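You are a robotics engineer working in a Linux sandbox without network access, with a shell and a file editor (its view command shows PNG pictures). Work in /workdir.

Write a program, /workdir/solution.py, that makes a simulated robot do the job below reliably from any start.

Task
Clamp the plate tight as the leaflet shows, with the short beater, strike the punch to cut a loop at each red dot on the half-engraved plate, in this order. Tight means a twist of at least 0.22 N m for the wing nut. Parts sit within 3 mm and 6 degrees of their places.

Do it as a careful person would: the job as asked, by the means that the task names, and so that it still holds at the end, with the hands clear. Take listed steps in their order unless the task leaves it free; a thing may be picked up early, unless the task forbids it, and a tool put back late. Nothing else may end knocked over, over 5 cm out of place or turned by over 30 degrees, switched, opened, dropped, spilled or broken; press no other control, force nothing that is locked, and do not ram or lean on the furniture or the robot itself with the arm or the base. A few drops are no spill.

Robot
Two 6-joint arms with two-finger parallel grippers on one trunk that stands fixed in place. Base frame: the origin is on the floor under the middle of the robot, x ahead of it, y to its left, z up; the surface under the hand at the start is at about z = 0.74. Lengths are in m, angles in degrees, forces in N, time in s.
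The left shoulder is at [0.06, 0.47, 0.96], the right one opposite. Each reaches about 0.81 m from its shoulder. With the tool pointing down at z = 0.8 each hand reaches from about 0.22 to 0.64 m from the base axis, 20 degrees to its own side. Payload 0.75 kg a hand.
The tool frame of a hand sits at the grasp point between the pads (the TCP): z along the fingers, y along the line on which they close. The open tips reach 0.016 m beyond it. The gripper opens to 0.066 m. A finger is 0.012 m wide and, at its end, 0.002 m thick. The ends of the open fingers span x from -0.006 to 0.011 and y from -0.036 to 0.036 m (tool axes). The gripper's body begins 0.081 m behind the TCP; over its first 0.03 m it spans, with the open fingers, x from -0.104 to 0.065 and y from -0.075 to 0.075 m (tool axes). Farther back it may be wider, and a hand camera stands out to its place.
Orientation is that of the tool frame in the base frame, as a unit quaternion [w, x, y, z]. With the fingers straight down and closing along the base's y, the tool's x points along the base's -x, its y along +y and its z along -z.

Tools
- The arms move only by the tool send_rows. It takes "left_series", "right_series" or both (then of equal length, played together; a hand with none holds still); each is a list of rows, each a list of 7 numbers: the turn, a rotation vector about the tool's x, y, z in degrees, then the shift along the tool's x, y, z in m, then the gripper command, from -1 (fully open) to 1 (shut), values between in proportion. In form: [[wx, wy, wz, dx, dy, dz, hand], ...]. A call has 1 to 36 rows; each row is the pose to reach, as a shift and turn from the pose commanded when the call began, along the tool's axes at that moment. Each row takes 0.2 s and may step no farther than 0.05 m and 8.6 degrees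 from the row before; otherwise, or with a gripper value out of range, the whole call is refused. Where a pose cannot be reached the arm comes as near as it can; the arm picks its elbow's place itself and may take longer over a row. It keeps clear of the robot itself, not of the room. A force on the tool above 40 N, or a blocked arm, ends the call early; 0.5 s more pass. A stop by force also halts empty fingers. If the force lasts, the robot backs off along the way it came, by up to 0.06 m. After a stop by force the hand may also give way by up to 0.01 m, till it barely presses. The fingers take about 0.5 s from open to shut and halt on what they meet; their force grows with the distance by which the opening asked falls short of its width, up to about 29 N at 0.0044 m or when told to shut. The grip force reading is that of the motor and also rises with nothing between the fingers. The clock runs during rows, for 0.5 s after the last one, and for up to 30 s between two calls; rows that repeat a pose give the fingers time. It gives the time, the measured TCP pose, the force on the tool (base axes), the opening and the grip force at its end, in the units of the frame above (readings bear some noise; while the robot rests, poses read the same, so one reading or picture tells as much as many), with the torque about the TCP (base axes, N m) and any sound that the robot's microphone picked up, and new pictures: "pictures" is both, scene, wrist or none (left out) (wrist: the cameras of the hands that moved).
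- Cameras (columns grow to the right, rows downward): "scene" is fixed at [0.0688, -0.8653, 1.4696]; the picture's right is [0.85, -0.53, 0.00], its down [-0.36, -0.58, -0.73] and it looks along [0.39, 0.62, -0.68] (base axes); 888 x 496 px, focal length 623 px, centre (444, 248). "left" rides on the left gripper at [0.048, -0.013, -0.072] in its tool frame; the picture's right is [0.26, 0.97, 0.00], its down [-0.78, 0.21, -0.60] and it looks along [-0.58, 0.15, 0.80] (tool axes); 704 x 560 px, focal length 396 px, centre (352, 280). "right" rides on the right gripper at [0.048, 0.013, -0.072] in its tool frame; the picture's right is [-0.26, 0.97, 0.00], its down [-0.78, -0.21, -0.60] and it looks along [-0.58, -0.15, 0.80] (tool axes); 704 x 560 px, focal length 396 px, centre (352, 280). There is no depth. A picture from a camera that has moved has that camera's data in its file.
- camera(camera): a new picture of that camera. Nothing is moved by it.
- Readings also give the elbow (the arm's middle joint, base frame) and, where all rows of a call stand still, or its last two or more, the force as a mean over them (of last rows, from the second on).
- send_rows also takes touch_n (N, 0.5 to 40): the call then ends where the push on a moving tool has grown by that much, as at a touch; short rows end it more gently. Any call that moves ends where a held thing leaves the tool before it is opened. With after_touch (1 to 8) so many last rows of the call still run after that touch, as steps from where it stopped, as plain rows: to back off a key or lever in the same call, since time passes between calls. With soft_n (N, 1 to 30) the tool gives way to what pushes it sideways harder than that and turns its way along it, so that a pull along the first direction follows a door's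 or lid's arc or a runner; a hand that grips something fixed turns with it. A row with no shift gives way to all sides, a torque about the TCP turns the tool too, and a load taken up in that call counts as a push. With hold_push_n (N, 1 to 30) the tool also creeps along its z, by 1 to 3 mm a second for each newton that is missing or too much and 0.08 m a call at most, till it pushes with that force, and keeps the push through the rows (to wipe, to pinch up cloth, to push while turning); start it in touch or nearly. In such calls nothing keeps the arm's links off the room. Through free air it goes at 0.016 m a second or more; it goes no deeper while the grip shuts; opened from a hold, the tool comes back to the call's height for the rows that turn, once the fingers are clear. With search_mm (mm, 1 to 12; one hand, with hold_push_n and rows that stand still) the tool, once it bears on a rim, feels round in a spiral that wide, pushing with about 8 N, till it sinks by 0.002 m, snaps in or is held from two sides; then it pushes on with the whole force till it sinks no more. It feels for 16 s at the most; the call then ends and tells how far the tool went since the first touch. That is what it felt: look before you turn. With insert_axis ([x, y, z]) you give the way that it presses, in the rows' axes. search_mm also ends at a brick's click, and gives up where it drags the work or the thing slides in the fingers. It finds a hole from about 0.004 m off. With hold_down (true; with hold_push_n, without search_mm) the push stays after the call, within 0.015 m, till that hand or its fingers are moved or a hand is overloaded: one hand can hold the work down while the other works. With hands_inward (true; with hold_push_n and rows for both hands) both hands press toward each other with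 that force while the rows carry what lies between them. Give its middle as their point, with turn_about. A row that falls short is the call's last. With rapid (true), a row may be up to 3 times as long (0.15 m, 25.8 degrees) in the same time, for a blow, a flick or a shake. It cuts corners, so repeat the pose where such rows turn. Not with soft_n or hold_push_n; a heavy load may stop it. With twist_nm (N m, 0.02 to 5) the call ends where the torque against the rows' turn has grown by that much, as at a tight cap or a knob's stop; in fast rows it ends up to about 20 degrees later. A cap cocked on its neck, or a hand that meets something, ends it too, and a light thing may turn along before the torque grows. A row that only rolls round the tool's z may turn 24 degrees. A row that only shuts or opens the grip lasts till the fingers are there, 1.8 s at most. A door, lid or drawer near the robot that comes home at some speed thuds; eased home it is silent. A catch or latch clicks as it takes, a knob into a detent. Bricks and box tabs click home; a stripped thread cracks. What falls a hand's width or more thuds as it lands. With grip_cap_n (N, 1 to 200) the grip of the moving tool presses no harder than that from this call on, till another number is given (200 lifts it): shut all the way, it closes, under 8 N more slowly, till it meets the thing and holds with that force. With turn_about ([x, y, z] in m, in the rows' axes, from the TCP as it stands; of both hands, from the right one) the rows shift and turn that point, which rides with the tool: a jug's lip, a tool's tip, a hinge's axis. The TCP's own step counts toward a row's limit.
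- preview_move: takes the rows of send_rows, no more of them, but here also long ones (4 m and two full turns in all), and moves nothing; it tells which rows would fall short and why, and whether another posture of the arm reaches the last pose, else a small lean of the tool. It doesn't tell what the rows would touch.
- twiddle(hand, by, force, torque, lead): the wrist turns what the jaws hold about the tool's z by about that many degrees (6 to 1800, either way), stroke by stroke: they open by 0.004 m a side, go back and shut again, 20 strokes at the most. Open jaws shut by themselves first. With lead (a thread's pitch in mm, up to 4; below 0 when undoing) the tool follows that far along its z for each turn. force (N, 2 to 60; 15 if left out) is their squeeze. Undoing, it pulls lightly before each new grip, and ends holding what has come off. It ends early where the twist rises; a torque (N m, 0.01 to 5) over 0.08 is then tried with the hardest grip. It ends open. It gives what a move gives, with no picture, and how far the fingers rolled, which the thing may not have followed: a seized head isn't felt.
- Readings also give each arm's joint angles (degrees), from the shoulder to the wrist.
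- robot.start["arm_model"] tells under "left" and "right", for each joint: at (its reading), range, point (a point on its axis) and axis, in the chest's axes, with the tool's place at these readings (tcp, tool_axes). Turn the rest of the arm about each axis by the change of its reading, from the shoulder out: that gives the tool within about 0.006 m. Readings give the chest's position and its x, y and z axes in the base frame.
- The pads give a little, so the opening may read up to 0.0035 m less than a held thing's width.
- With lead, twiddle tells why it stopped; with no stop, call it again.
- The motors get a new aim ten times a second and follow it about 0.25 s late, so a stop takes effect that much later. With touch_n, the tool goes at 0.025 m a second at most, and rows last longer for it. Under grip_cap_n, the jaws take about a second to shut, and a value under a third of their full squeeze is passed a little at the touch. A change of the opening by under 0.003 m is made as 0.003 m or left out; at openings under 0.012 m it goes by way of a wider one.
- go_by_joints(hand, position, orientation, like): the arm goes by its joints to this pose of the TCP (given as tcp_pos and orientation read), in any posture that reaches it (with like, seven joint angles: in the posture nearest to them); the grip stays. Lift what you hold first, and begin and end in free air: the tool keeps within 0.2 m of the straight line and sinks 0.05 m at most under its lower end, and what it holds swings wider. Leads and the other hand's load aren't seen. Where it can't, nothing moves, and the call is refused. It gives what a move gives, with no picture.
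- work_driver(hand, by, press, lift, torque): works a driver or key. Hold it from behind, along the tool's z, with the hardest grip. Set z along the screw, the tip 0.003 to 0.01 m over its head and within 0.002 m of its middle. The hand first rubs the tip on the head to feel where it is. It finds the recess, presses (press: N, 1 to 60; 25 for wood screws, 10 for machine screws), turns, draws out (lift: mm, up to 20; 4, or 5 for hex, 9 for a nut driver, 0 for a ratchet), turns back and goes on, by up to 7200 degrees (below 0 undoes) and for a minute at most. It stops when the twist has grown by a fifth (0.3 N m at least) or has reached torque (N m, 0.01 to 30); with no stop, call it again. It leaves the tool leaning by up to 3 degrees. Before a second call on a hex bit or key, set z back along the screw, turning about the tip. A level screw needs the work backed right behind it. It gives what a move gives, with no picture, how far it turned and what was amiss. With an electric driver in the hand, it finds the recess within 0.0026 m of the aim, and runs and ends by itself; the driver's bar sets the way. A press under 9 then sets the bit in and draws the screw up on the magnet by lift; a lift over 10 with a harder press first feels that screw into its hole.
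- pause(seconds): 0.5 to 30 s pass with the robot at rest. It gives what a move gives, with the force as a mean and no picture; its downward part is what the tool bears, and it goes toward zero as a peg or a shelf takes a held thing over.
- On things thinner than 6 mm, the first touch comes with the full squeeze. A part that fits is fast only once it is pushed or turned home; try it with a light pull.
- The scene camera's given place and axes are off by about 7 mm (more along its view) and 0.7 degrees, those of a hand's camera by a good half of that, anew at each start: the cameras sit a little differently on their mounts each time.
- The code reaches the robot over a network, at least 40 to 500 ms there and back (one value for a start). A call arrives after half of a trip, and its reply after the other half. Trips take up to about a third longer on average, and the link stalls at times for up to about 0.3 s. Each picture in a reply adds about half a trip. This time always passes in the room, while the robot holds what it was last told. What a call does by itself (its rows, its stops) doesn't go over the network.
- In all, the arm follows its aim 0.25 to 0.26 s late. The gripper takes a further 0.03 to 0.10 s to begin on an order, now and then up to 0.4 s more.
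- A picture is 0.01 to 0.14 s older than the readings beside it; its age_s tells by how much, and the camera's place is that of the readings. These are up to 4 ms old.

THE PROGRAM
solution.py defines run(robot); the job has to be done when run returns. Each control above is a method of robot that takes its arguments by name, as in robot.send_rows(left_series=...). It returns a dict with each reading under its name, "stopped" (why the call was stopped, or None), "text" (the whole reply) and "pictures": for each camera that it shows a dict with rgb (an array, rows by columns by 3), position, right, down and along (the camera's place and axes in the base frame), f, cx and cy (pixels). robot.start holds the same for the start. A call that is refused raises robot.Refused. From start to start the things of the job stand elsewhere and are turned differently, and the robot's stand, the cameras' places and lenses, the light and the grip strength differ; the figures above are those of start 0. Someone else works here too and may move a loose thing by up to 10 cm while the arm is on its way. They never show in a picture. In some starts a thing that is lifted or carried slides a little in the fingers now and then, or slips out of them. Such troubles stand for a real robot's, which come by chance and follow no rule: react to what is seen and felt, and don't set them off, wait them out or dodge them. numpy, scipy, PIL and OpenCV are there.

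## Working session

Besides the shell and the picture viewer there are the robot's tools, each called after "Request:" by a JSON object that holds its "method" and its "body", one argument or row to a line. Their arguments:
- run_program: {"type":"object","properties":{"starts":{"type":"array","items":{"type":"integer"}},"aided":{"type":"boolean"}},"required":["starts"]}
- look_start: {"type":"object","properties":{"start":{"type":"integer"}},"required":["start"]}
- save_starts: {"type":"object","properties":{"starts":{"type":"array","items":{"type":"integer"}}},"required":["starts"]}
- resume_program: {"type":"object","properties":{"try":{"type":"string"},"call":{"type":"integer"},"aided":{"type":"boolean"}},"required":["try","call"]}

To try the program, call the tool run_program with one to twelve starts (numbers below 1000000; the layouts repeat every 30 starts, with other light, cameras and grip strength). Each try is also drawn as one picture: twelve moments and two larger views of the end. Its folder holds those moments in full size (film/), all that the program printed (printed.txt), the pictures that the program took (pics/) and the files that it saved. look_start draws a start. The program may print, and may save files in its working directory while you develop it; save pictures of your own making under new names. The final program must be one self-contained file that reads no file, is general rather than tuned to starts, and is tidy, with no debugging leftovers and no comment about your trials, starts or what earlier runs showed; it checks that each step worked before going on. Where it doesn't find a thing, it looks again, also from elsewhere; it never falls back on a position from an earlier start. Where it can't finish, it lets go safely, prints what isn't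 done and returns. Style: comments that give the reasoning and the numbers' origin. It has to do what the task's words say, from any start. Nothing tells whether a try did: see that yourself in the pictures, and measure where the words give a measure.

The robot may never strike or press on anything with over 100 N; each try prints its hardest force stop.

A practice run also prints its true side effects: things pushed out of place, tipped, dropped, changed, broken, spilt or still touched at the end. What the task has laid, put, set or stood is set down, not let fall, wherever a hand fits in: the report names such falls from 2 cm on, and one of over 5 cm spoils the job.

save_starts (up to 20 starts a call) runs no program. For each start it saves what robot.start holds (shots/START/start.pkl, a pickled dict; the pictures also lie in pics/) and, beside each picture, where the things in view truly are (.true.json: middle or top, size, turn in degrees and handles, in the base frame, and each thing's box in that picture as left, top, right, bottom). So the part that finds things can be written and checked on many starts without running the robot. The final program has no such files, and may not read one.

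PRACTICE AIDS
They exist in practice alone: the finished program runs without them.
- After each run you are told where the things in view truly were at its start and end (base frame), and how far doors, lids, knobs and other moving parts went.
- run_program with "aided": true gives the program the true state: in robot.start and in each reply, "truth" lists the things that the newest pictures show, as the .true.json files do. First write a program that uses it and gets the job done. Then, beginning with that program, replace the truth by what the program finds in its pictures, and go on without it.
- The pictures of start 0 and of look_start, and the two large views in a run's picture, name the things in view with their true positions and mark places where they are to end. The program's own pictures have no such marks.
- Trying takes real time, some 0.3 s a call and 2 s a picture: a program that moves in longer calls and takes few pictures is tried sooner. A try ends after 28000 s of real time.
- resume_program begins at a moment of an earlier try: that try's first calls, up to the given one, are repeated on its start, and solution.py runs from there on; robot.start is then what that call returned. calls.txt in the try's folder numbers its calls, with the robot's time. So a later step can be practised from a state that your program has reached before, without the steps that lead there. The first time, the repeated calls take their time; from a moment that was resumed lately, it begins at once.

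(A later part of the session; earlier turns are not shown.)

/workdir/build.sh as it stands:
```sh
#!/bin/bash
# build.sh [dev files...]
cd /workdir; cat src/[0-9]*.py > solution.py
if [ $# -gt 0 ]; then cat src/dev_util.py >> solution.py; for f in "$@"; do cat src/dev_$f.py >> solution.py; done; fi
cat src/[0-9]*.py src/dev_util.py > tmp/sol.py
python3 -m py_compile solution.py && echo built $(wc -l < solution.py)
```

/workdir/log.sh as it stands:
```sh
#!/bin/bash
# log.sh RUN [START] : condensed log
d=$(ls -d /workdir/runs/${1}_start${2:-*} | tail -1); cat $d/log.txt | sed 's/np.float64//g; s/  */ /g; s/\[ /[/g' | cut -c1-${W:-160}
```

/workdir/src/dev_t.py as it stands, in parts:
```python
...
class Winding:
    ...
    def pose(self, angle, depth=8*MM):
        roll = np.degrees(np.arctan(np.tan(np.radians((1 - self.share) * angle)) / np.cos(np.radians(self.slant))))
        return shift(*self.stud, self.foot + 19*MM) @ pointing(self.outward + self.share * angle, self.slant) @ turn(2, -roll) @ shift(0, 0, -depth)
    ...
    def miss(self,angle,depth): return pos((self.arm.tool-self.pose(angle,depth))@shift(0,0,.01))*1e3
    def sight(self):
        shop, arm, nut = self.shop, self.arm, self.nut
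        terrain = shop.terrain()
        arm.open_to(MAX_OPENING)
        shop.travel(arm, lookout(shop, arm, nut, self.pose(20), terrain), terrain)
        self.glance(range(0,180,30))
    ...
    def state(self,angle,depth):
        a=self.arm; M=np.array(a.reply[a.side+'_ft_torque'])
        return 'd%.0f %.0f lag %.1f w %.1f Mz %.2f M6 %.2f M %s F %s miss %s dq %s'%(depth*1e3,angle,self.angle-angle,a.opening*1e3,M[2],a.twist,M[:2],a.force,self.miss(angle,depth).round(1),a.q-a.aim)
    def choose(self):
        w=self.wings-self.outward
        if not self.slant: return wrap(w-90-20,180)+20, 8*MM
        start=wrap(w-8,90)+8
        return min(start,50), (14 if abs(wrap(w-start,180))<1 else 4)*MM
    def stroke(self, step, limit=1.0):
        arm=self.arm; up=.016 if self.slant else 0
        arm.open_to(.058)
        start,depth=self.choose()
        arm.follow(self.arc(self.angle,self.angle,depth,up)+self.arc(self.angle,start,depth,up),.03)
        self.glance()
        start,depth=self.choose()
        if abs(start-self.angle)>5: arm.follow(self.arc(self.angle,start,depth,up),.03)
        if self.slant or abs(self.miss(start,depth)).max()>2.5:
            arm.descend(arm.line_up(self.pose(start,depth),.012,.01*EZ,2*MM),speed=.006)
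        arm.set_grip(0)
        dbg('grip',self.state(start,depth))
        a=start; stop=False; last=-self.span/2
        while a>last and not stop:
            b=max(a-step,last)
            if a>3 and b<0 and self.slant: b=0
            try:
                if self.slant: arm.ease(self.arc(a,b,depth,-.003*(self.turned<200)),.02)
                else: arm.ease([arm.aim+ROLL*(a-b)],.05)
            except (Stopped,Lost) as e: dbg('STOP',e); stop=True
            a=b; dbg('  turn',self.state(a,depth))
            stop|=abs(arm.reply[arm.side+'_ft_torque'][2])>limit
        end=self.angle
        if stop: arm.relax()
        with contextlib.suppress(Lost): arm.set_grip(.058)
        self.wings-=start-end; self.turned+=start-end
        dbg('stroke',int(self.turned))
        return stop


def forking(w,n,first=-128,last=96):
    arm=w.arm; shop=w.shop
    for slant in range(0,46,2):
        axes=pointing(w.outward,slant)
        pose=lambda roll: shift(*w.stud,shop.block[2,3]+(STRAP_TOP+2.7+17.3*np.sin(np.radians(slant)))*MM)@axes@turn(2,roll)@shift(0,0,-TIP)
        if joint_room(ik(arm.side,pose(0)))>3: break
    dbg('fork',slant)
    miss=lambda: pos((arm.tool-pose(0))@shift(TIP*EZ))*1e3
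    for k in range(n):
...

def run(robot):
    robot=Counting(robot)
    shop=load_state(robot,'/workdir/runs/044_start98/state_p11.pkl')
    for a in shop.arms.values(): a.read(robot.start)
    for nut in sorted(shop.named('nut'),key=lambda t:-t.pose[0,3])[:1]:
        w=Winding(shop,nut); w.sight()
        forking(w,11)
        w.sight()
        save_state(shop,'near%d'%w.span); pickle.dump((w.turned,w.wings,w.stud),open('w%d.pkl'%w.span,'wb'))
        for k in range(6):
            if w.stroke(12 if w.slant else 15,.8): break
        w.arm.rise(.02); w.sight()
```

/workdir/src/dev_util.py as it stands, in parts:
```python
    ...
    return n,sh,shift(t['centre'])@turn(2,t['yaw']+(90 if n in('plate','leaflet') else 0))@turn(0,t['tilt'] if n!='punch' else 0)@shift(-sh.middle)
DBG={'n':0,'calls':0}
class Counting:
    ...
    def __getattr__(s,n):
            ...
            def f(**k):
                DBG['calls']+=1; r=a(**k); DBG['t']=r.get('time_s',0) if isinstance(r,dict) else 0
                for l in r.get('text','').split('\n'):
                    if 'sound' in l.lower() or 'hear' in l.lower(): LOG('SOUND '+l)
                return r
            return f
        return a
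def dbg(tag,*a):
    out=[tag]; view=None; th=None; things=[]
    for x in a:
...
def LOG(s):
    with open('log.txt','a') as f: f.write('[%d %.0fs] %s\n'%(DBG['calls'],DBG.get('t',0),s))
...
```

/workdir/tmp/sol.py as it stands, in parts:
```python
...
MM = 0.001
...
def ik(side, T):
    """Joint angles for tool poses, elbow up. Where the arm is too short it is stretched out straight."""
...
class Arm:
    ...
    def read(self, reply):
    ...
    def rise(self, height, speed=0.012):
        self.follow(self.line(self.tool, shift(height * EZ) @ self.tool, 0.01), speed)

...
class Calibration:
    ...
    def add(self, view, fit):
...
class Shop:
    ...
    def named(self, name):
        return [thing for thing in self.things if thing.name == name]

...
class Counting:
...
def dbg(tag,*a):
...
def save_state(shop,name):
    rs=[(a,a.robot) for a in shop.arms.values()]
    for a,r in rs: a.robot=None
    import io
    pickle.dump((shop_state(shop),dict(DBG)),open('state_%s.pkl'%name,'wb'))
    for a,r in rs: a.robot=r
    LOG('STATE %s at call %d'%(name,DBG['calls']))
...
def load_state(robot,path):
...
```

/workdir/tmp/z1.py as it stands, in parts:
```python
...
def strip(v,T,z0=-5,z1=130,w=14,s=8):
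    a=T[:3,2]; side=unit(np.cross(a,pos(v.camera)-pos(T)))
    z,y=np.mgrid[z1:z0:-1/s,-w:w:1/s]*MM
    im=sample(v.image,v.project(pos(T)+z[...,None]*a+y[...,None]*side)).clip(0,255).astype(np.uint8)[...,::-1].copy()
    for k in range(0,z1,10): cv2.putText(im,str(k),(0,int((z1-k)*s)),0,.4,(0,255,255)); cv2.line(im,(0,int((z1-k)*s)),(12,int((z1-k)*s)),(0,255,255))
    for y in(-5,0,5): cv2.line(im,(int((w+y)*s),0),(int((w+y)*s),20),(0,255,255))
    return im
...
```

```bash
cd /workdir; W=220 ./log.sh 053 | grep -v line_up | head -90
```

```text
[582 1109s] winding left 0.85 44
[585 1124s] glance nut m0.95/110 [0.1 0.88 1.11] wings 0 -68 [108.8 1.7 71.6] y112.0 t0 [107.8 2.7 45.6] y0.0 t0 #80
[585 1124s] fork 30
[587 1129s] glance nut m0.88/95 [0.06 -0.31 1.06] wings -68 -69 [108.8 1.7 71.6] y112.0 t0 [107.8 2.7 45.6] y0.0 t0 #81
[593 1137s] fstroke 19 34 [0.5 0.1 0.9] [2.7 -0.8 5.5] [2.6 -1.3 7. ] -0.01 [0.1 -3.7 6.8] 0.00
[597 1143s] glance nut m0.98/66 [-0.25 0.71 1.66] wings -88 89 [108.8 1.7 71.6] y90.0 t0 [107.8 2.7 45.6] y0.0 t0 #82
[607 1156s] fstroke 198 -124 [1. -0.8 2.6] [2.5 -2. 6.9] [-1.3 -7.2 14. ] -0.08
[611 1162s] glance nut m0.98/49 [0.26 -0.1 1.61] wings -88 -80 [108.8 1.7 71.6] y-80.0 t0 [107.8 2.7 45.6] y0.0 t0 #83
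[618 1172s] fstroke 379 -134 [-1. 0.9 3.2] [-0.5 1.9 2.6] [0.3 1.5 10.2] -0.01
[622 1178s] glance nut m0.90/48 [0.58 0.39 -0.05] wings -88 38 [108.8 1.7 71.6] y-142.0 t0 [107.8 2.7 45.6] y0.0 t0 #84
[633 1192s] fstroke 559 -78 [4.9 -3.4 13.9] [6.6 -4.6 19.9] [6.8 -4.8 20.8] -0.04 [6. -3.9 18.8] -0.03 [1.8 -9.6 23.1] -0.04 [-1.2 -11.9 20.8] -0.06
[637 1198s] glance nut m0.92/12 [1.62 0.41 0.33] wings -89 -71 [108.8 1.7 70.6] y117.0 t0 [107.8 2.7 45.6] y0.0 t0 #85
[644 1208s] fstroke 559 38 [1.6 -1. 5.5] [1.9 -0.6 5.1] [-1.7 -4.7 5.3] -0.05
[648 1214s] glance nut m0.85/47 [-1.93 -0.57 0.79] wings -89 79 [108.8 1.7 70.6] y79.0 t0 [107.8 2.7 45.6] y0.0 t0 #86
[655 1224s] fstroke 739 -114 [0.2 0.3 6.2] [0. 0.4 7.4] [-5.3 -7.3 14.5] -0.00
[659 1230s] glance nut m0.97/38 [0.38 -0.38 0.82] wings -89 -68 [108.8 1.7 70.6] y-67.0 t0 [107.8 2.7 45.6] y0.0 t0 #87
[669 1243s] fstroke 740 34 [1.9 -0.5 4.7] [2.9 -0.5 7.2] [3.4 -0.7 11. ] 0.01 [-1.1 -6. 7.4] -0.09
[673 1249s] glance nut m0.97/59 [-0.75 0.07 1.84] wings -89 88 [108.8 1.7 70.6] y-92.0 t0 [107.8 2.7 45.6] y0.0 t0 #88
[680 1259s] fstroke 919 -122 [-0.8 0.9 -2.4] [-0. 0.6 -4. ] [8.5 -3.3 20.4] -0.01
[684 1265s] glance nut m1.00/32 [0.52 0.13 0.31] wings -88 -21 [108.8 1.7 69.6] y160.0 t0 [109.8 2.7 45.6] y-10.0 t0 #89
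[690 1274s] fstroke 920 -20 [2.8 -1.1 5.6] [3.1 -0.4 5.9] [-0.4 -5.3 5. ] -0.05
[694 1280s] glance nut m0.89/57 [-0.46 0.11 1.28] wings -89 86 [108.8 1.7 69.6] y86.0 t0 [109.8 2.7 45.6] y-10.0 t0 #90
[705 1293s] fstroke 1100 -120 [1. -1. 0.8] [-0.4 0.1 -3.7] [5.1 4.9 3.9] -0.08 [10.5 4.2 15.3] -0.14 [9. -5.4 21.8] -0.06 [0.1 -12.5 20.7] 0.05
[709 1298s] glance nut m0.91/34 [0.38 0.16 0.95] wings -89 -55 [108.8 1.7 68.6] y-53.0 t0 [109.8 2.7 45.6] y-11.0 t0 #91
[716 1309s] fstroke 1099 20 [-0.5 -0.3 0.2] [-0.6 0.2 -3.1] [1.8 4.5 -2.4] -0.03
[720 1317s] glance nut m0.86/105 [-0.25 -0.58 1.45] wings -89 -53 [108.8 1.7 68.6] y-53.0 t0 [109.8 2.7 45.6] y-19.0 t0 #92
[720 1317s] STATE near90 at call 720
[722 1321s] glance nut m0.74/95 [-0.65 0.34 1.92] wings -53 -54 [108.8 1.7 68.6] y-53.0 t0 [109.8 2.7 45.6] y-19.0 t0 #93
[727 1328s] grip d14 -16 lag 0.2 w 3.8 Mz 0.05 M6 -0.12 M [-0.11 0.06] F [-15.5 11.5 7.3] miss [-2.2 2.7 -2.4] dq [0.12 0.06 0.15 -0.3 0.75 -0.11]
[728 1330s] turn d14 -28 lag -0.0 w 4.1 Mz 0.02 M6 -0.15 M [0.01 0.22] F [-25.9 18.2 7.1] miss [-0.9 3.5 -2.7] dq [0.36 0.15 -0.13 -0.02 1.14 -0.35]
[729 1331s] turn d14 -40 lag 0.4 w 4.3 Mz 0.06 M6 -0.24 M [-0.03 0.29] F [-19.4 13.2 3.8] miss [-0.6 3.5 -2.7] dq [0.33 0.08 0.16 -0.13 0.68 -0.68]
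[730 1332s] turn d14 -45 lag 0.5 w 4.3 Mz 0.09 M6 -0.23 M [0.03 0.25] F [-21.9 13.2 1.9] miss [-0.3 3.5 -2.8] dq [0.35 0.01 0.41 -0.31 0.39 -0.48]
[731 1334s] stroke 1093
[733 1340s] glance nut m0.71/154 [1.09 -0.58 1.67] wings -83 -82 [108.8 1.7 68.6] y-80.0 t0 [109.8 2.7 45.6] y-19.0 t0 #94
[738 1346s] grip d4 46 lag -0.1 w 38.4 Mz -0.14 M6 -0.03 M [-0.19 -0.11] F [-7.1 10.9 0.5] miss [0.8 -0.6 -5.1] dq [-0.06 0.83 -0.22 0.6 0.18 0.05]
[739 1348s] turn d4 34 lag 0.6 w 38.2 Mz 0.15 M6 -0.21 M [-0.1 0.29] F [21.1 -19.9 -7.3] miss [0.8 -0.7 -5.5] dq [0.09 0.43 0.32 0.29 -1.11 -1.65]
[740 1349s] turn d4 22 lag 0.7 w 38.2 Mz 0.15 M6 -0.30 M [-0.17 0.35] F [18.9 -17.9 -6.1] miss [0.5 -0.9 -6.1] dq [0.08 0.69 -0.18 -0.19 -0.66 -1.14]
[741 1351s] turn d4 10 lag 1.2 w 38.2 Mz 0.10 M6 -0.27 M [-0.21 0.22] F [16.4 -13.9 -7.1] miss [0.4 -0.9 -6.8] dq [-0.13 0.96 -0.64 0.76 0. -2.13]
[742 1352s] turn d4 0 lag 0.5 w 38.2 Mz 0.03 M6 -0.17 M [-0.24 0.03] F [14.6 -11.4 -9.5] miss [0.1 -0.9 -7.2] dq [-0. 0.83 -0.22 -0.35 -0.56 -0.51]
[743 1354s] turn d4 -12 lag 0.4 w 38.2 Mz 0.13 M6 -0.15 M [-0.25 -0.12] F [-10.3 5.9 0.3] miss [-0.3 -0.9 -7.9] dq [-0.11 0.99 -0.6 0.28 0.03 -0.81]
[744 1356s] turn d4 -24 lag 0.4 w 37.9 Mz 0.14 M6 -0.20 M [-0.28 -0.01] F [-7.9 4.1 -0.1] miss [-0.4 -0.6 -8.4] dq [-0.05 1.01 -0.52 -0.08 -0.02 -0.61]
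[745 1357s] turn d4 -36 lag 0.7 w 37.9 Mz 0.16 M6 -0.21 M [-0.18 0.08] F [-7. 1.3 0.3] miss [-0.3 -0.1 -8.7] dq [-0.04 0.82 -0.07 -0.19 -0.43 -0.59]
[746 1358s] turn d4 -45 lag 1.5 w 37.9 Mz 0.24 M6 -0.34 M [-0.11 0.22] F [-7.7 -0.3 -0.4] miss [-0.3 0. -8.7] dq [-0.14 0.21 1.13 -0.03 -1.31 -1.15]
[747 1360s] stroke 1182
[749 1365s] glance nut m0.90/91 [-1. -0.45 2.07] wings 8 14 [108.8 1.7 68.6] y-166.0 t0 [109.8 1.7 45.6] y-24.0 t0 #95
[753 1371s] grip d14 50 lag 0.0 w 4.8 Mz -0.02 M6 0.26 M [0.35 0.09] F [-11.5 8.9 6.1] miss [-3.8 -0.4 -2.5] dq [-0.33 0.13 0.81 0.86 0.51 0. ]
[754 1372s] turn d14 38 lag -0.1 w 4.6 Mz 0.27 M6 0.25 M [0.68 0.31] F [4.4 -9.7 -0.9] miss [-3.8 0.4 -2.5] dq [-0.26 -0.22 0.65 0.03 0.44 0.16]
[755 1373s] turn d14 26 lag 0.0 w 4.1 Mz 0.29 M6 0.17 M [0.65 0.3 ] F [-4. -2.7 1.3] miss [-3.6 0.7 -2.7] dq [-0.31 0.09 -0.08 -0.11 1.25 0.52]
[756 1375s] turn d14 14 lag 0.0 w 3.8 Mz 0.18 M6 0.16 M [0.55 0.18] F [-4.2 1.2 1.6] miss [-3. 1.8 -2.7] dq [-0.15 -0.06 0.09 -0.09 1.2 0.44]
[757 1376s] turn d14 2 lag 0.2 w 3.8 Mz 0.05 M6 0.07 M [0.49 0.42] F [-6.5 4.1 2.8] miss [-2.3 2.3 -2.8] dq [-0.07 -0.04 0.07 0.62 1.13 -0.54]
[758 1378s] turn d14 -10 lag -0.2 w 3.8 Mz 0.07 M6 -0.04 M [0.05 0.03] F [-22.6 16.7 5.9] miss [-2.2 3.1 -2.5] dq [0.2 -0.26 0.61 -0.4 0.6 0.43]
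[759 1380s] turn d14 -22 lag 0.2 w 3.8 Mz 0.09 M6 -0.14 M [-0.13 0.05] F [-24.9 18. 5.6] miss [-1.6 3.2 -2.5] dq [0.18 -0.14 0.34 0.41 0.71 -0.67]
[760 1381s] turn d14 -34 lag 0.3 w 4.1 Mz 0.07 M6 -0.19 M [0.01 0.23] F [-26.9 19. 6.1] miss [-0.4 3.9 -2.6] dq [0.32 0.34 -0.65 0.75 1.48 -1.47]
[761 1382s] turn d14 -45 lag 0.6 w 4.3 Mz 0.10 M6 -0.29 M [-0.09 0.31] F [-24.7 16.7 4.1] miss [-0.4 3.9 -2.5] dq [0.25 0.14 -0.2 0.59 0.91 -1.52]
[762 1384s] stroke 1271
[764 1389s] glance nut m0.76/148 [0.95 0.47 1.55] wings -81 -82 [108.8 1.7 68.6] y99.0 t0 [109.8 1.7 45.6] y-24.0 t0 #96
[770 1398s] grip d4 46 lag 0.2 w 40.1 Mz -0.13 M6 0.01 M [-0.11 -0.13] F [-14.7 16.3 3.5] miss [2.3 0.7 2.9] dq [0.06 -0.23 -0.22 0.27 0.58 0.05]
[771 1399s] turn d4 34 lag 0.7 w 40.1 Mz 0.13 M6 -0.19 M [-0.13 0.04] F [15.9 -15.7 -4.1] miss [2.5 0.2 2.5] dq [0.18 0.26 -0.94 -0.39 0.33 -0.32]
[772 1400s] turn d4 22 lag 1.1 w 40.3 Mz 0.12 M6 -0.29 M [-0.25 0.19] F [15.6 -14. -3.8] miss [2.1 -0.6 2.1] dq [0.01 0.18 -0.52 0.44 -0.01 -1.74]
[773 1402s] turn d4 10 lag 0.5 w 40.3 Mz 0.12 M6 -0.18 M [-0.07 0.16] F [15.6 -14.6 -4.5] miss [1.4 -1.3 1.4] dq [0.01 0.08 -0.11 0.2 -0.61 -1.07]
[774 1404s] turn d4 0 lag 0.3 w 40.6 Mz 0.04 M6 -0.20 M [-0.36 -0.07] F [7. -5.5 -5.5] miss [1.3 -1.6 2.1] dq [-0.04 0.02 -0.11 0.03 -0.59 -0.5 ]
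[775 1405s] turn d4 -12 lag 0.2 w 40.6 Mz 0.12 M6 -0.18 M [-0.3 -0.08] F [-6.9 3.6 -0.2] miss [0.4 -1.5 1.6] dq [-0.05 0.09 -0.39 -0.16 0.11 -0.38]
[776 1407s] turn d4 -24 lag 0.1 w 40.6 Mz 0.11 M6 -0.13 M [-0.15 0. ] F [-10. 4.9 1.6] miss [-0.2 -1.4 0.8] dq [-0.08 -0.05 0.1 -0.42 -0.3 0.2 ]
[777 1408s] turn d4 -36 lag 0.3 w 40.3 Mz 0.16 M6 -0.14 M [-0.1 0. ] F [-10.7 3.1 0.6] miss [-0.7 -1.2 0.4] dq [-0.09 -0.21 0.49 -0.47 -0.46 0.02]
[778 1409s] turn d4 -45 lag 0.6 w 40.3 Mz 0.20 M6 -0.25 M [-0.13 0.12] F [-15.9 7.1 1.2] miss [-0.9 -1.1 -0.1] dq [-0.15 -0.09 0.15 0.12 -0.12 -0.93]
[779 1411s] stroke 1363
[781 1416s] glance nut m0.74/94 [-1.11 -0.54 2.27] wings 8 10 [108.8 1.7 67.6] y8.0 t0 [109.8 1.7 45.6] y-24.0 t0 #97
[786 1423s] grip d14 48 lag 0.5 w 4.6 Mz 0.02 M6 0.15 M [0.22 0.21] F [-2.1 -1.7 6.5] miss [-2.4 0.8 -0.7] dq [-0.28 -0.34 1. 0.88 0.03 -0.41]
[787 1424s] turn d14 36 lag -0.3 w 4.1 Mz 0.21 M6 0.19 M [0.52 0.18] F [5.7 -10.1 -1.1] miss [-2.2 0.9 -0.6] dq [-0.22 -0.24 0.55 0.54 0.35 0.23]
[788 1425s] turn d14 24 lag 0.1 w 4.1 Mz 0.18 M6 0.20 M [0.55 0.15] F [0. -4.2 0.1] miss [-1.6 1. -0.8] dq [-0.21 0.18 -0.52 0.01 1.41 0.58]
[789 1427s] turn d14 12 lag 0.1 w 3.8 Mz 0.14 M6 0.11 M [0.51 0.31] F [-1.7 -2.9 1.1] miss [-1.3 1.4 -0.8] dq [-0.11 -0.01 -0.15 0.3 1. 0.08]
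[790 1428s] turn d14 0 lag -0.2 w 3.8 Mz -0.02 M6 0.10 M [0.17 0.02] F [-0.9 0.2 -0.8] miss [-1.1 1.7 -0.8] dq [0.01 -0.17 0.23 0.32 0.45 0.16]
[791 1430s] turn d14 -12 lag -0.1 w 3.8 Mz 0.06 M6 -0.01 M [0.01 -0.05] F [-19.3 13.2 4.3] miss [-1.1 2. -0.8] dq [0.1 -0.21 0.33 0.09 0.38 0.11]
[792 1432s] turn d14 -24 lag -0.0 w 3.8 Mz 0.09 M6 -0.08 M [-0.1 -0.04] F [-18. 12.1 2.8] miss [-0.7 2.3 -0.8] dq [0.17 -0.04 -0.07 0.42 0.79 -0.52]
[793 1433s] turn d14 -36 lag 0.5 w 4.1 Mz 0.11 M6 -0.16 M [-0.09 0.09] F [-15.6 9.9 1.7] miss [-0.7 2.3 -0.8] dq [0.1 -0.28 0.52 0.26 0.11 -0.77]
[794 1434s] turn d14 -45 lag 0.2 w 4.3 Mz 0.15 M6 -0.22 M [-0.22 0.12] F [-17.7 10.1 0.8] miss [-0.9 2.6 -0.7] dq [0.21 -0.36 0.74 -0.19 0.19 -0.13]
[795 1436s] stroke 1453
[797 1441s] glance nut m0.70/142 [0.88 0.44 1.42] wings -83 -79 [108.8 1.7 67.6] y-77.0 t0 [109.8 1.7 45.6] y-24.0 t0 #98
[804 1450s] grip d4 49 lag -0.4 w 39.4 Mz -0.09 M6 -0.05 M [-0.16 -0.05] F [-1.2 -0.3 4.5] miss [4.6 0.6 1. ] dq [0.13 1.15 -2.4 0.02 1.21 0.77]
[805 1451s] turn d4 37 lag 0.6 w 39.4 Mz 0.18 M6 -0.31 M [-0.27 -0.07] F [24.7 -22.4 -7.5] miss [4. -0.1 0.9] dq [0.27 0.28 -0.39 0.29 -0.79 -1.32]
[806 1452s] turn d4 25 lag 0.7 w 39.6 Mz 0.17 M6 -0.29 M [-0.27 -0.04] F [20.3 -18.5 -6.8] miss [3.6 -0.9 0.2] dq [0.22 0.56 -0.92 -0.19 -0.32 -0.88]
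[807 1454s] turn d4 13 lag 0.7 w 39.6 Mz 0.10 M6 -0.27 M [-0.28 0.07] F [21.3 -19.1 -7.9] miss [2.4 -1.7 -0.4] dq [0.02 0.51 -0.62 0.28 -0.49 -1.28]
[808 1455s] turn d4 1 lag 0.4 w 39.6 Mz 0.04 M6 -0.18 M [-0.03 0.32] F [21. -16.9 -6.6] miss [1.4 -2. -1.5] dq [-0.04 0.47 -0.34 -0.04 -0.71 -0.7 ]
[809 1457s] turn d4 -11 lag 0.4 w 39.4 Mz 0.08 M6 -0.18 M [-0.36 -0.09] F [-5.8 0.2 -1.1] miss [0.8 -1.8 -1.9] dq [-0.11 0.47 -0.4 0. -0.38 -0.54]
[810 1458s] turn d4 -23 lag 0.2 w 39.1 Mz 0.14 M6 -0.14 M [-0.17 -0.05] F [-5.9 1. -0.2] miss [0.1 -1.6 -2.6] dq [-0.12 0.34 -0.01 -0.36 -0.58 0.09]
[811 1460s] turn d4 -35 lag -0.2 w 38.9 Mz 0.15 M6 0.06 M [-0.13 -0.31] F [-7.5 0.8 0. ] miss [-0.7 -1.1 -3.3] dq [-0.11 0.35 -0.08 -0.12 -0.18 0.3 ]
[812 1461s] turn d4 -45 lag -0.3 w 38.4 Mz 0.19 M6 0.00 M [0.1 -0.18] F [-11.4 2.9 1.2] miss [-0.4 -0.7 -3.8] dq [-0.09 0.41 -0.16 0.06 -0.17 0.37]
[813 1462s] stroke 1544
[816 1469s] glance nut m0.95/92 [-0.36 0.15 1.39] wings 7 17 [108.8 1.7 67.6] y-162.0 t0 [109.8 1.7 45.6] y-24.0 t0 #99
```

```bash
cd /workdir; python3 - <<'E'
s=open('src/dev_t.py').read()
s=s[:s.index('def forking')]
s=s.replace("else 4)*MM","else 5)*MM")
s=s.replace("a=b; dbg('  turn',self.state(a,depth))","""a=b; log.append((arm.reply[arm.side+'_ft_torque'][2],self.angle-a,arm.opening*1e3,self.miss(a,depth)[2]))
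            if self.turned>2000-self.span or self.turned<100: dbg('  turn',self.state(a,depth))""")
s=s.replace("a=start; stop=False;","log=[]; a=start; stop=False;").replace("dbg('stroke',int(self.turned))","dbg('stroke',int(self.turned),np.array(log)[:,0],np.array(log)[:,3].round(0))")
s+='''
def run(robot):
    robot=Counting(robot)
    shop=load_state(robot,'/workdir/runs/044_start98/state_p11.pkl')
    for a in shop.arms.values(): a.read(robot.start)
    for nut in sorted(shop.named('nut'),key=lambda t:-t.pose[0,3])[:2]:
        w=Winding(shop,nut); w.sight()
        while w.turned<2100-w.span:
            w.stroke(12 if w.slant else 60,limit=2)
        save_state(shop,'near%d'%w.span); pickle.dump((w.turned,w.wings,w.stud),open('w%d.pkl'%w.span,'wb'))
        n=0
        for k in range(7):
            n+=w.stroke(7.5 if w.slant else 10,.8)
            if n==2: break
        w.arm.rise(.02); w.sight()
'''
open('src/dev_t.py','w').write(s)
E
./build.sh t
```

```text
built 2669
```

Request:
{"method": "resume_program", "body": {
  "try": "runs/044_start98",
  "call": 582,
  "aided": true
}}

```text
start 98: the program crashed; ended at 1297 s after 115 calls; force stops 1, the hardest at 40 N; side effects: none; picture: runs/054_start98/film.png
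truly, at the start (base frame, m): round anvil middle [0.535, 0.466, 0.749], turned 71.0 degrees; leather ring middle [0.573, 0.285, 0.749], turned -89.0 degrees; half-engraved plate middle [0.365, 0.32, 0.754], turned 20.0 degrees; heel post middle [0.439, -0.238, 0.76], turned -141.0 degrees; clamp strap middle [0.512, -0.205, 0.746], turned 96.0 degrees; heel post middle [0.556, -0.138, 0.76], turned 20.0 degrees; clamp strap middle [0.651, -0.105, 0.746], turned 11.0 degrees; heel post middle [0.404, -0.302, 0.76], turned -26.0 degrees; clamp strap middle [0.596, -0.268, 0.746], turned -91.0 degrees; wing nut middle [0.334, -0.197, 0.747], turned 66.0 degrees; wing nut middle [0.343, -0.086, 0.747], turned -81.0 degrees; wing nut middle [0.659, -0.258, 0.747], turned -88.0 degrees; short beater middle [0.533, -0.459, 0.762], turned -138.0 degrees
truly, at the end (base frame, m): leather ring middle [0.506, 0.039, 0.779], turned -115.0 degrees; half-engraved plate middle [0.505, 0.04, 0.796], turned -91.0 degrees; heel post middle [0.64, 0.04, 0.79], turned 137.0 degrees; clamp strap middle [0.451, 0.133, 0.816], turned -59.0 degrees; heel post middle [0.438, -0.077, 0.79], turned 30.0 degrees; clamp strap middle [0.613, 0.04, 0.811], turned -46.0 degrees; heel post middle [0.437, 0.157, 0.79], turned -60.0 degrees; clamp strap middle [0.451, -0.053, 0.816], turned -119.0 degrees; wing nut middle [0.613, 0.04, 0.841], turned -172.0 degrees; wing nut middle [0.451, 0.134, 0.842], turned 121.0 degrees; wing nut middle [0.451, -0.054, 0.842], turned 106.0 degrees; short beater middle [0.533, -0.459, 0.762], turned -138.0 degrees; leaflet middle [0.832, -0.054, 0.873], turned -93.0 degrees; teal punch middle [0.74, 0.399, 0.806], turned -115.0 degrees; punch stand middle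 [0.742, 0.401, 0.761], turned -115.0 degrees
Traceback (most recent call last):
  File "solution.py", line 2663, in run
    w.stroke(12 if w.slant else 60,limit=2)
    ~~~~~~~~^^^^^^^^^^^^^^^^^^^^^^^^^^^^^^^
  File "solution.py", line 2629, in stroke
    self.glance()
    ~~~~~~~~~~~^^
  File "solution.py", line 2612, in glance
    if fit.match<.4: raise Failed('no nut')
                     ^^^^^^^^^^^^^^^^^^^^^^
<run_path>.Failed: no nut
```

```bash
cd /workdir; W=150 ./log.sh 054 | grep -v line_up | sed 's/ M \[.*miss/ miss/; s/ dq.*//' | head -40
```

```text
[582 1109s] winding left 0.85 44
[585 1124s] glance nut m0.94/110 [0.17 0.85 1.14] wings 0 -68 [108.8 1.7 71.6] y112.0 t0 [107.8 2.7 45.6] y0.0 t0 #80
[587 1128s] glance nut m0.81/95 [-0.09 0.07 1.12] wings -68 -68 [108.8 1.7 71.6] y112.0 t0 [107.8 2.7 45.6] y0.0 t0 #81
[592 1135s] grip d14 -30 lag -0.4 w 4.1 Mz 0.09 M6 -0.16 miss [-2.1 3.9 -3.1]
[593 1136s] turn d14 -42 lag 0.5 w 4.3 Mz 0.00 M6 -0.20 miss [-0.4 4.2 -3.5]
[594 1137s] turn d14 -45 lag 0.1 w 4.6 Mz -0.01 M6 -0.25 miss [-0.4 4.5 -3.3]
[595 1138s] stroke 15 [0. -0.01] [-3. -3.]
[597 1144s] glance nut m0.79/151 [0.67 -0.19 0.82] wings -83 -84 [108.8 1.7 71.6] y97.0 t0 [107.8 2.7 45.6] y0.0 t0 #82
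[602 1150s] grip d5 44 lag 0.2 w 40.3 Mz 0.14 M6 -0.00 miss [1.8 0.3 0.5]
[603 1152s] turn d5 32 lag 0.8 w 40.3 Mz 0.16 M6 -0.21 miss [1.7 -0.1 0.1]
[604 1153s] turn d5 20 lag 1.0 w 40.3 Mz 0.13 M6 -0.28 miss [1.6 -0.5 -0.3]
[605 1155s] turn d5 8 lag 0.8 w 40.6 Mz 0.05 M6 -0.16 miss [1.3 -1.2 -0.2]
[606 1156s] turn d5 0 lag 0.7 w 40.6 Mz 0.07 M6 -0.23 miss [1.1 -1.5 -0.2]
[607 1158s] turn d5 -12 lag 0.6 w 40.6 Mz 0.08 M6 -0.23 miss [1.2 -2.3 -0.2]
[608 1160s] turn d5 -24 lag 0.7 w 40.6 Mz 0.12 M6 -0.20 miss [0.4 -2.7 0.4]
[609 1161s] turn d5 -36 lag 0.4 w 40.3 Mz 0.13 M6 -0.13 miss [-0.2 -2.8 -0.4]
[610 1162s] turn d5 -45 lag 0.7 w 40.3 Mz 0.18 M6 -0.20 miss [-0.6 -2.8 -0.9]
[611 1164s] stroke 104 [0.16 0.13 0.05 0.07 0.08 0.12 0.13 0.18] [0. -0. -0. -0. -0. 0. -0. -1.]
[613 1169s] glance nut m0.70/97 [-0.73 -0.23 1.13] wings 8 11 [108.8 1.7 71.6] y9.0 t0 [107.8 2.7 45.6] y0.0 t0 #83
[620 1178s] grip d14 49 lag 0.3 w 3.1 Mz 0.17 M6 0.08 miss [6.5 7.1 -0.8]
[629 1192s] stroke 195 [0.18 0.16 0.13 0.04 0.09 0.14 0.16 0.17] [-0. 1. 1. 1. 0. 1. 0. 0.]
[631 1198s] glance nut m0.75/163 [0.18 -0. 1.14] wings -83 -82 [108.8 1.7 71.6] y-80.0 t0 [107.8 2.7 45.6] y0.0 t0 #84
[640 1209s] grip d5 46 lag -1.5 w 24.0 Mz 0.37 M6 0.37 miss [-8.7 -5.7 -20.4]
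[645 1216s] STOP stopped in row 3 (left hand): the force on the tool passed its limit at 40 N (the readings are from after the stop); the commanded po
[647 1218s] stroke 247 [0.46 0.38 0.33 0.17 0.08] [-22. -22. -23. -23. -23.]
[649 1221s] glance nut m0.90/156 [0.1 0.4 0.9] wings 45 32 [108.8 1.7 71.6] y-148.0 t0 [108.8 1.7 40.6] y-46.0 t12 #85
[655 1230s] grip d5 -20 lag 0.1 w 39.6 Mz -0.05 M6 0.01 miss [1.2 -3.4 12.6]
[657 1233s] STOP stopped in row 3 (left hand): the held thing left the tool; the commanded pose is now the measured one
[659 1235s] stroke 283 [0.15 -0.14] [13. 14.]
[661 1240s] glance nut m0.59/86 [0.12 -0.01 0.87] wings 9 30 [108.8 1.7 71.6] y-149.0 t0 [108.8 1.7 40.6] y-46.0 t12 #86
[673 1258s] grip d5 -22 lag 0.1 w 40.6 Mz 0.11 M6 -0.03 miss [-0. -1.4 -0. ]
[676 1262s] stroke 285 [0.16 0.16] [1. 1.]
[678 1267s] glance nut m0.71/91 [0.38 0.22 0.67] wings 7 9 [108.8 1.7 70.6] y-173.0 t0 [108.8 1.7 40.6] y-46.0 t12 #87
[686 1278s] grip d14 47 lag 0.4 w 0.0 Mz -0.10 M6 -0.02 miss [-0.3 1.2 9. ]
[695 1291s] stroke 375 [0.11 0.1 -0.04 -0.02 0.04 0.12 0.12 0.07] [23. 24. 25. 24. 16. 17. 17. 17.]
[697 1297s] glance nut m0.22/151 [-0.83 -0.28 1.58] wings -83 -89 [108.8 1.7 70.6] y-172.0 t0 [108.8 1.7 40.6] y-46.0 t12 #88
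```

```bash
cd /workdir; W=230 ./log.sh 054 | grep -A1 line_up | grep -v '^--' | head -30; sed -n '612,642p' runs/054_start98/calls.txt | cut -c1-260; ls runs/054_start98
```

```text
[589 1131s] line_up 1 1.689
[592 1135s] grip d14 -30 lag -0.4 w 4.1 Mz 0.09 M6 -0.16 M [-0.06 0.12] F [-11.8 9.4 4.8] miss [-2.1 3.9 -3.1] dq [0.35 0.07 0.2 -0.18 0.62 -0.37]
[599 1146s] line_up 1 0.5694
[602 1150s] grip d5 44 lag 0.2 w 40.3 Mz 0.14 M6 -0.00 M [0.13 0.19] F [3.1 -4.2 7.5] miss [1.8 0.3 0.5] dq [-0.01 -0.2 0.52 1.04 -0.5 -0.78]
[615 1172s] line_up 1 1.482
[620 1178s] grip d14 49 lag 0.3 w 3.1 Mz 0.17 M6 0.08 M [0.25 0.32] F [1.8 -1. 9.2] miss [6.5 7.1 -0.8] dq [0.57 -0.12 0.16 0.85 0.16 0.21]
[637 1206s] line_up 5 1.084
[640 1209s] grip d5 46 lag -1.5 w 24.0 Mz 0.37 M6 0.37 M [0.94 0. ] F [-6.6 -5.2 10.5] miss [-8.7 -5.7 -20.4] dq [-0.98 3.31 -2.41 -0.54 1.75 2.33]
[652 1225s] line_up 1 1.557
[655 1230s] grip d5 -20 lag 0.1 w 39.6 Mz -0.05 M6 0.01 M [0.15 0.14] F [-1.8 1.7 4.5] miss [1.2 -3.4 12.6] dq [-0.1 -1.06 -0.24 0.3 0.34 -0.19]
[664 1247s] line_up 1 0.2436
[673 1258s] grip d5 -22 lag 0.1 w 40.6 Mz 0.11 M6 -0.03 M [-0.11 -0.15] F [-11.9 6.1 3.7] miss [-0. -1.4 -0. ] dq [-0.09 -1.25 -0.09 -0.11 -0.23 -0.01]
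[682 1273s] line_up 3 1.332
[686 1278s] grip d14 47 lag 0.4 w 0.0 Mz -0.10 M6 -0.02 M [-0.12 -0.13] F [-12.9 13.8 0.5] miss [-0.3 1.2 9. ] dq [-0.05 -0.79 -0.49 -0.04 0.76 -0.07]
612 1168.5 s send_rows
613 1169.3 s send_rows
614 1170.9 s send_rows
615 1172.1 s send_rows
616 1173.1 s send_rows
617 1174.1 s send_rows
618 1175.1 s send_rows
619 1176.3 s send_rows
620 1178.4 s send_rows
621 1179.8 s send_rows
622 1181.1 s send_rows
623 1182.7 s send_rows
624 1184.8 s send_rows
625 1186.4 s send_rows
626 1188.0 s send_rows
627 1189.4 s send_rows
628 1190.7 s send_rows
629 1192.3 s send_rows
630 1197.2 s send_rows
631 1198.0 s send_rows
632 1199.5 s send_rows
633 1200.7 s send_rows
634 1201.9 s send_rows
635 1203.2 s send_rows
636 1204.4 s send_rows
637 1205.6 s send_rows
638 1206.6 s send_rows
639 1207.7 s send_rows
640 1209.1 s send_rows
641 1210.5 s send_rows
642 1211.9 s send_rows
calls.txt
d080.jpg
d081.jpg
d082.jpg
d083.jpg
d084.jpg
d085.jpg
d086.jpg
d087.jpg
d088.jpg
film
film.png
log.txt
pics
printed.txt
solution.py
```

```bash
cd /workdir; python3 - <<'E'
s=open('src/dev_util.py').read()
s=s.replace("""                    if 'sound' in l.lower() or 'hear' in l.lower(): LOG('SOUND '+l)
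""","""                    if 'sound' in l.lower() or 'hear' in l.lower(): LOG('SOUND '+l)
                    elif not l.startswith(('time_s','left','right','chest')) and l.strip() not in ('','done','Done.'):
                        key=''.join(c for c in l if c.isalpha())
                        if key not in SEEN or 'short' in l or 'reach' in l: LOG('TEXT '+l)
                        SEEN.add(key)
""").replace("DBG={'n':0,'calls':0}","DBG={'n':0,'calls':0}; SEEN=set()")
open('src/dev_util.py','w').write(s)
s=open('src/dev_t.py').read()
s=s[:s.index('def run(robot)')]
s+='''
_send=Arm.send
def send(self,poses,**o):
    r=_send(self,poses,**o)
    c=ik(self.side,self.command)
    LOG('   rows %d cmd %s motors-cmd %s F %s'%(len(poses),c.round(1),(self.motors-c).round(2),self.force))
    return r
def run(robot):
    robot=Counting(robot)
    shop=load_state(robot,'/workdir/runs/044_start98/state_p11.pkl')
    for a in shop.arms.values(): a.read(robot.start)
    nut=sorted(shop.named('nut'),key=lambda t:-t.pose[0,3])[0]
    w=Winding(shop,nut); w.sight(); Arm.send=send
    for k in range(6): w.stroke(23,limit=2)
'''
open('src/dev_t.py','w').write(s)
E
./build.sh t
```

```text
built 2673
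```

Request:
{"method": "resume_program", "body": {
  "try": "runs/044_start98",
  "call": 582,
  "aided": false
}}

```text
start 98: the program ran to its end; ended at 1252 s after 76 calls; force stops 0; side effects: none; picture: runs/055_start98/film.png
truly, at the start (base frame, m): round anvil middle [0.535, 0.466, 0.749], turned 71.0 degrees; leather ring middle [0.573, 0.285, 0.749], turned -89.0 degrees; half-engraved plate middle [0.365, 0.32, 0.754], turned 20.0 degrees; heel post middle [0.439, -0.238, 0.76], turned -141.0 degrees; clamp strap middle [0.512, -0.205, 0.746], turned 96.0 degrees; heel post middle [0.556, -0.138, 0.76], turned 20.0 degrees; clamp strap middle [0.651, -0.105, 0.746], turned 11.0 degrees; heel post middle [0.404, -0.302, 0.76], turned -26.0 degrees; clamp strap middle [0.596, -0.268, 0.746], turned -91.0 degrees; wing nut middle [0.334, -0.197, 0.747], turned 66.0 degrees; wing nut middle [0.343, -0.086, 0.747], turned -81.0 degrees; wing nut middle [0.659, -0.258, 0.747], turned -88.0 degrees; short beater middle [0.533, -0.459, 0.762], turned -138.0 degrees
truly, at the end (base frame, m): leather ring middle [0.506, 0.039, 0.779], turned -115.0 degrees; half-engraved plate middle [0.505, 0.04, 0.796], turned -91.0 degrees; heel post middle [0.64, 0.04, 0.79], turned 136.0 degrees; clamp strap middle [0.451, 0.133, 0.816], turned -59.0 degrees; heel post middle [0.438, -0.077, 0.79], turned 30.0 degrees; clamp strap middle [0.612, 0.041, 0.816], turned 0.0 degrees; heel post middle [0.437, 0.157, 0.79], turned -60.0 degrees; clamp strap middle [0.451, -0.053, 0.816], turned -119.0 degrees; wing nut middle [0.613, 0.04, 0.841], turned 104.0 degrees; wing nut middle [0.451, -0.054, 0.842], turned 106.0 degrees; short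 beater middle [0.533, -0.459, 0.762], turned -138.0 degrees; leaflet middle [0.832, -0.054, 0.873], turned -93.0 degrees; teal punch middle [0.74, 0.399, 0.806], turned -115.0 degrees; punch stand middle [0.742, 0.401, 0.761], turned -115.0 degrees
```

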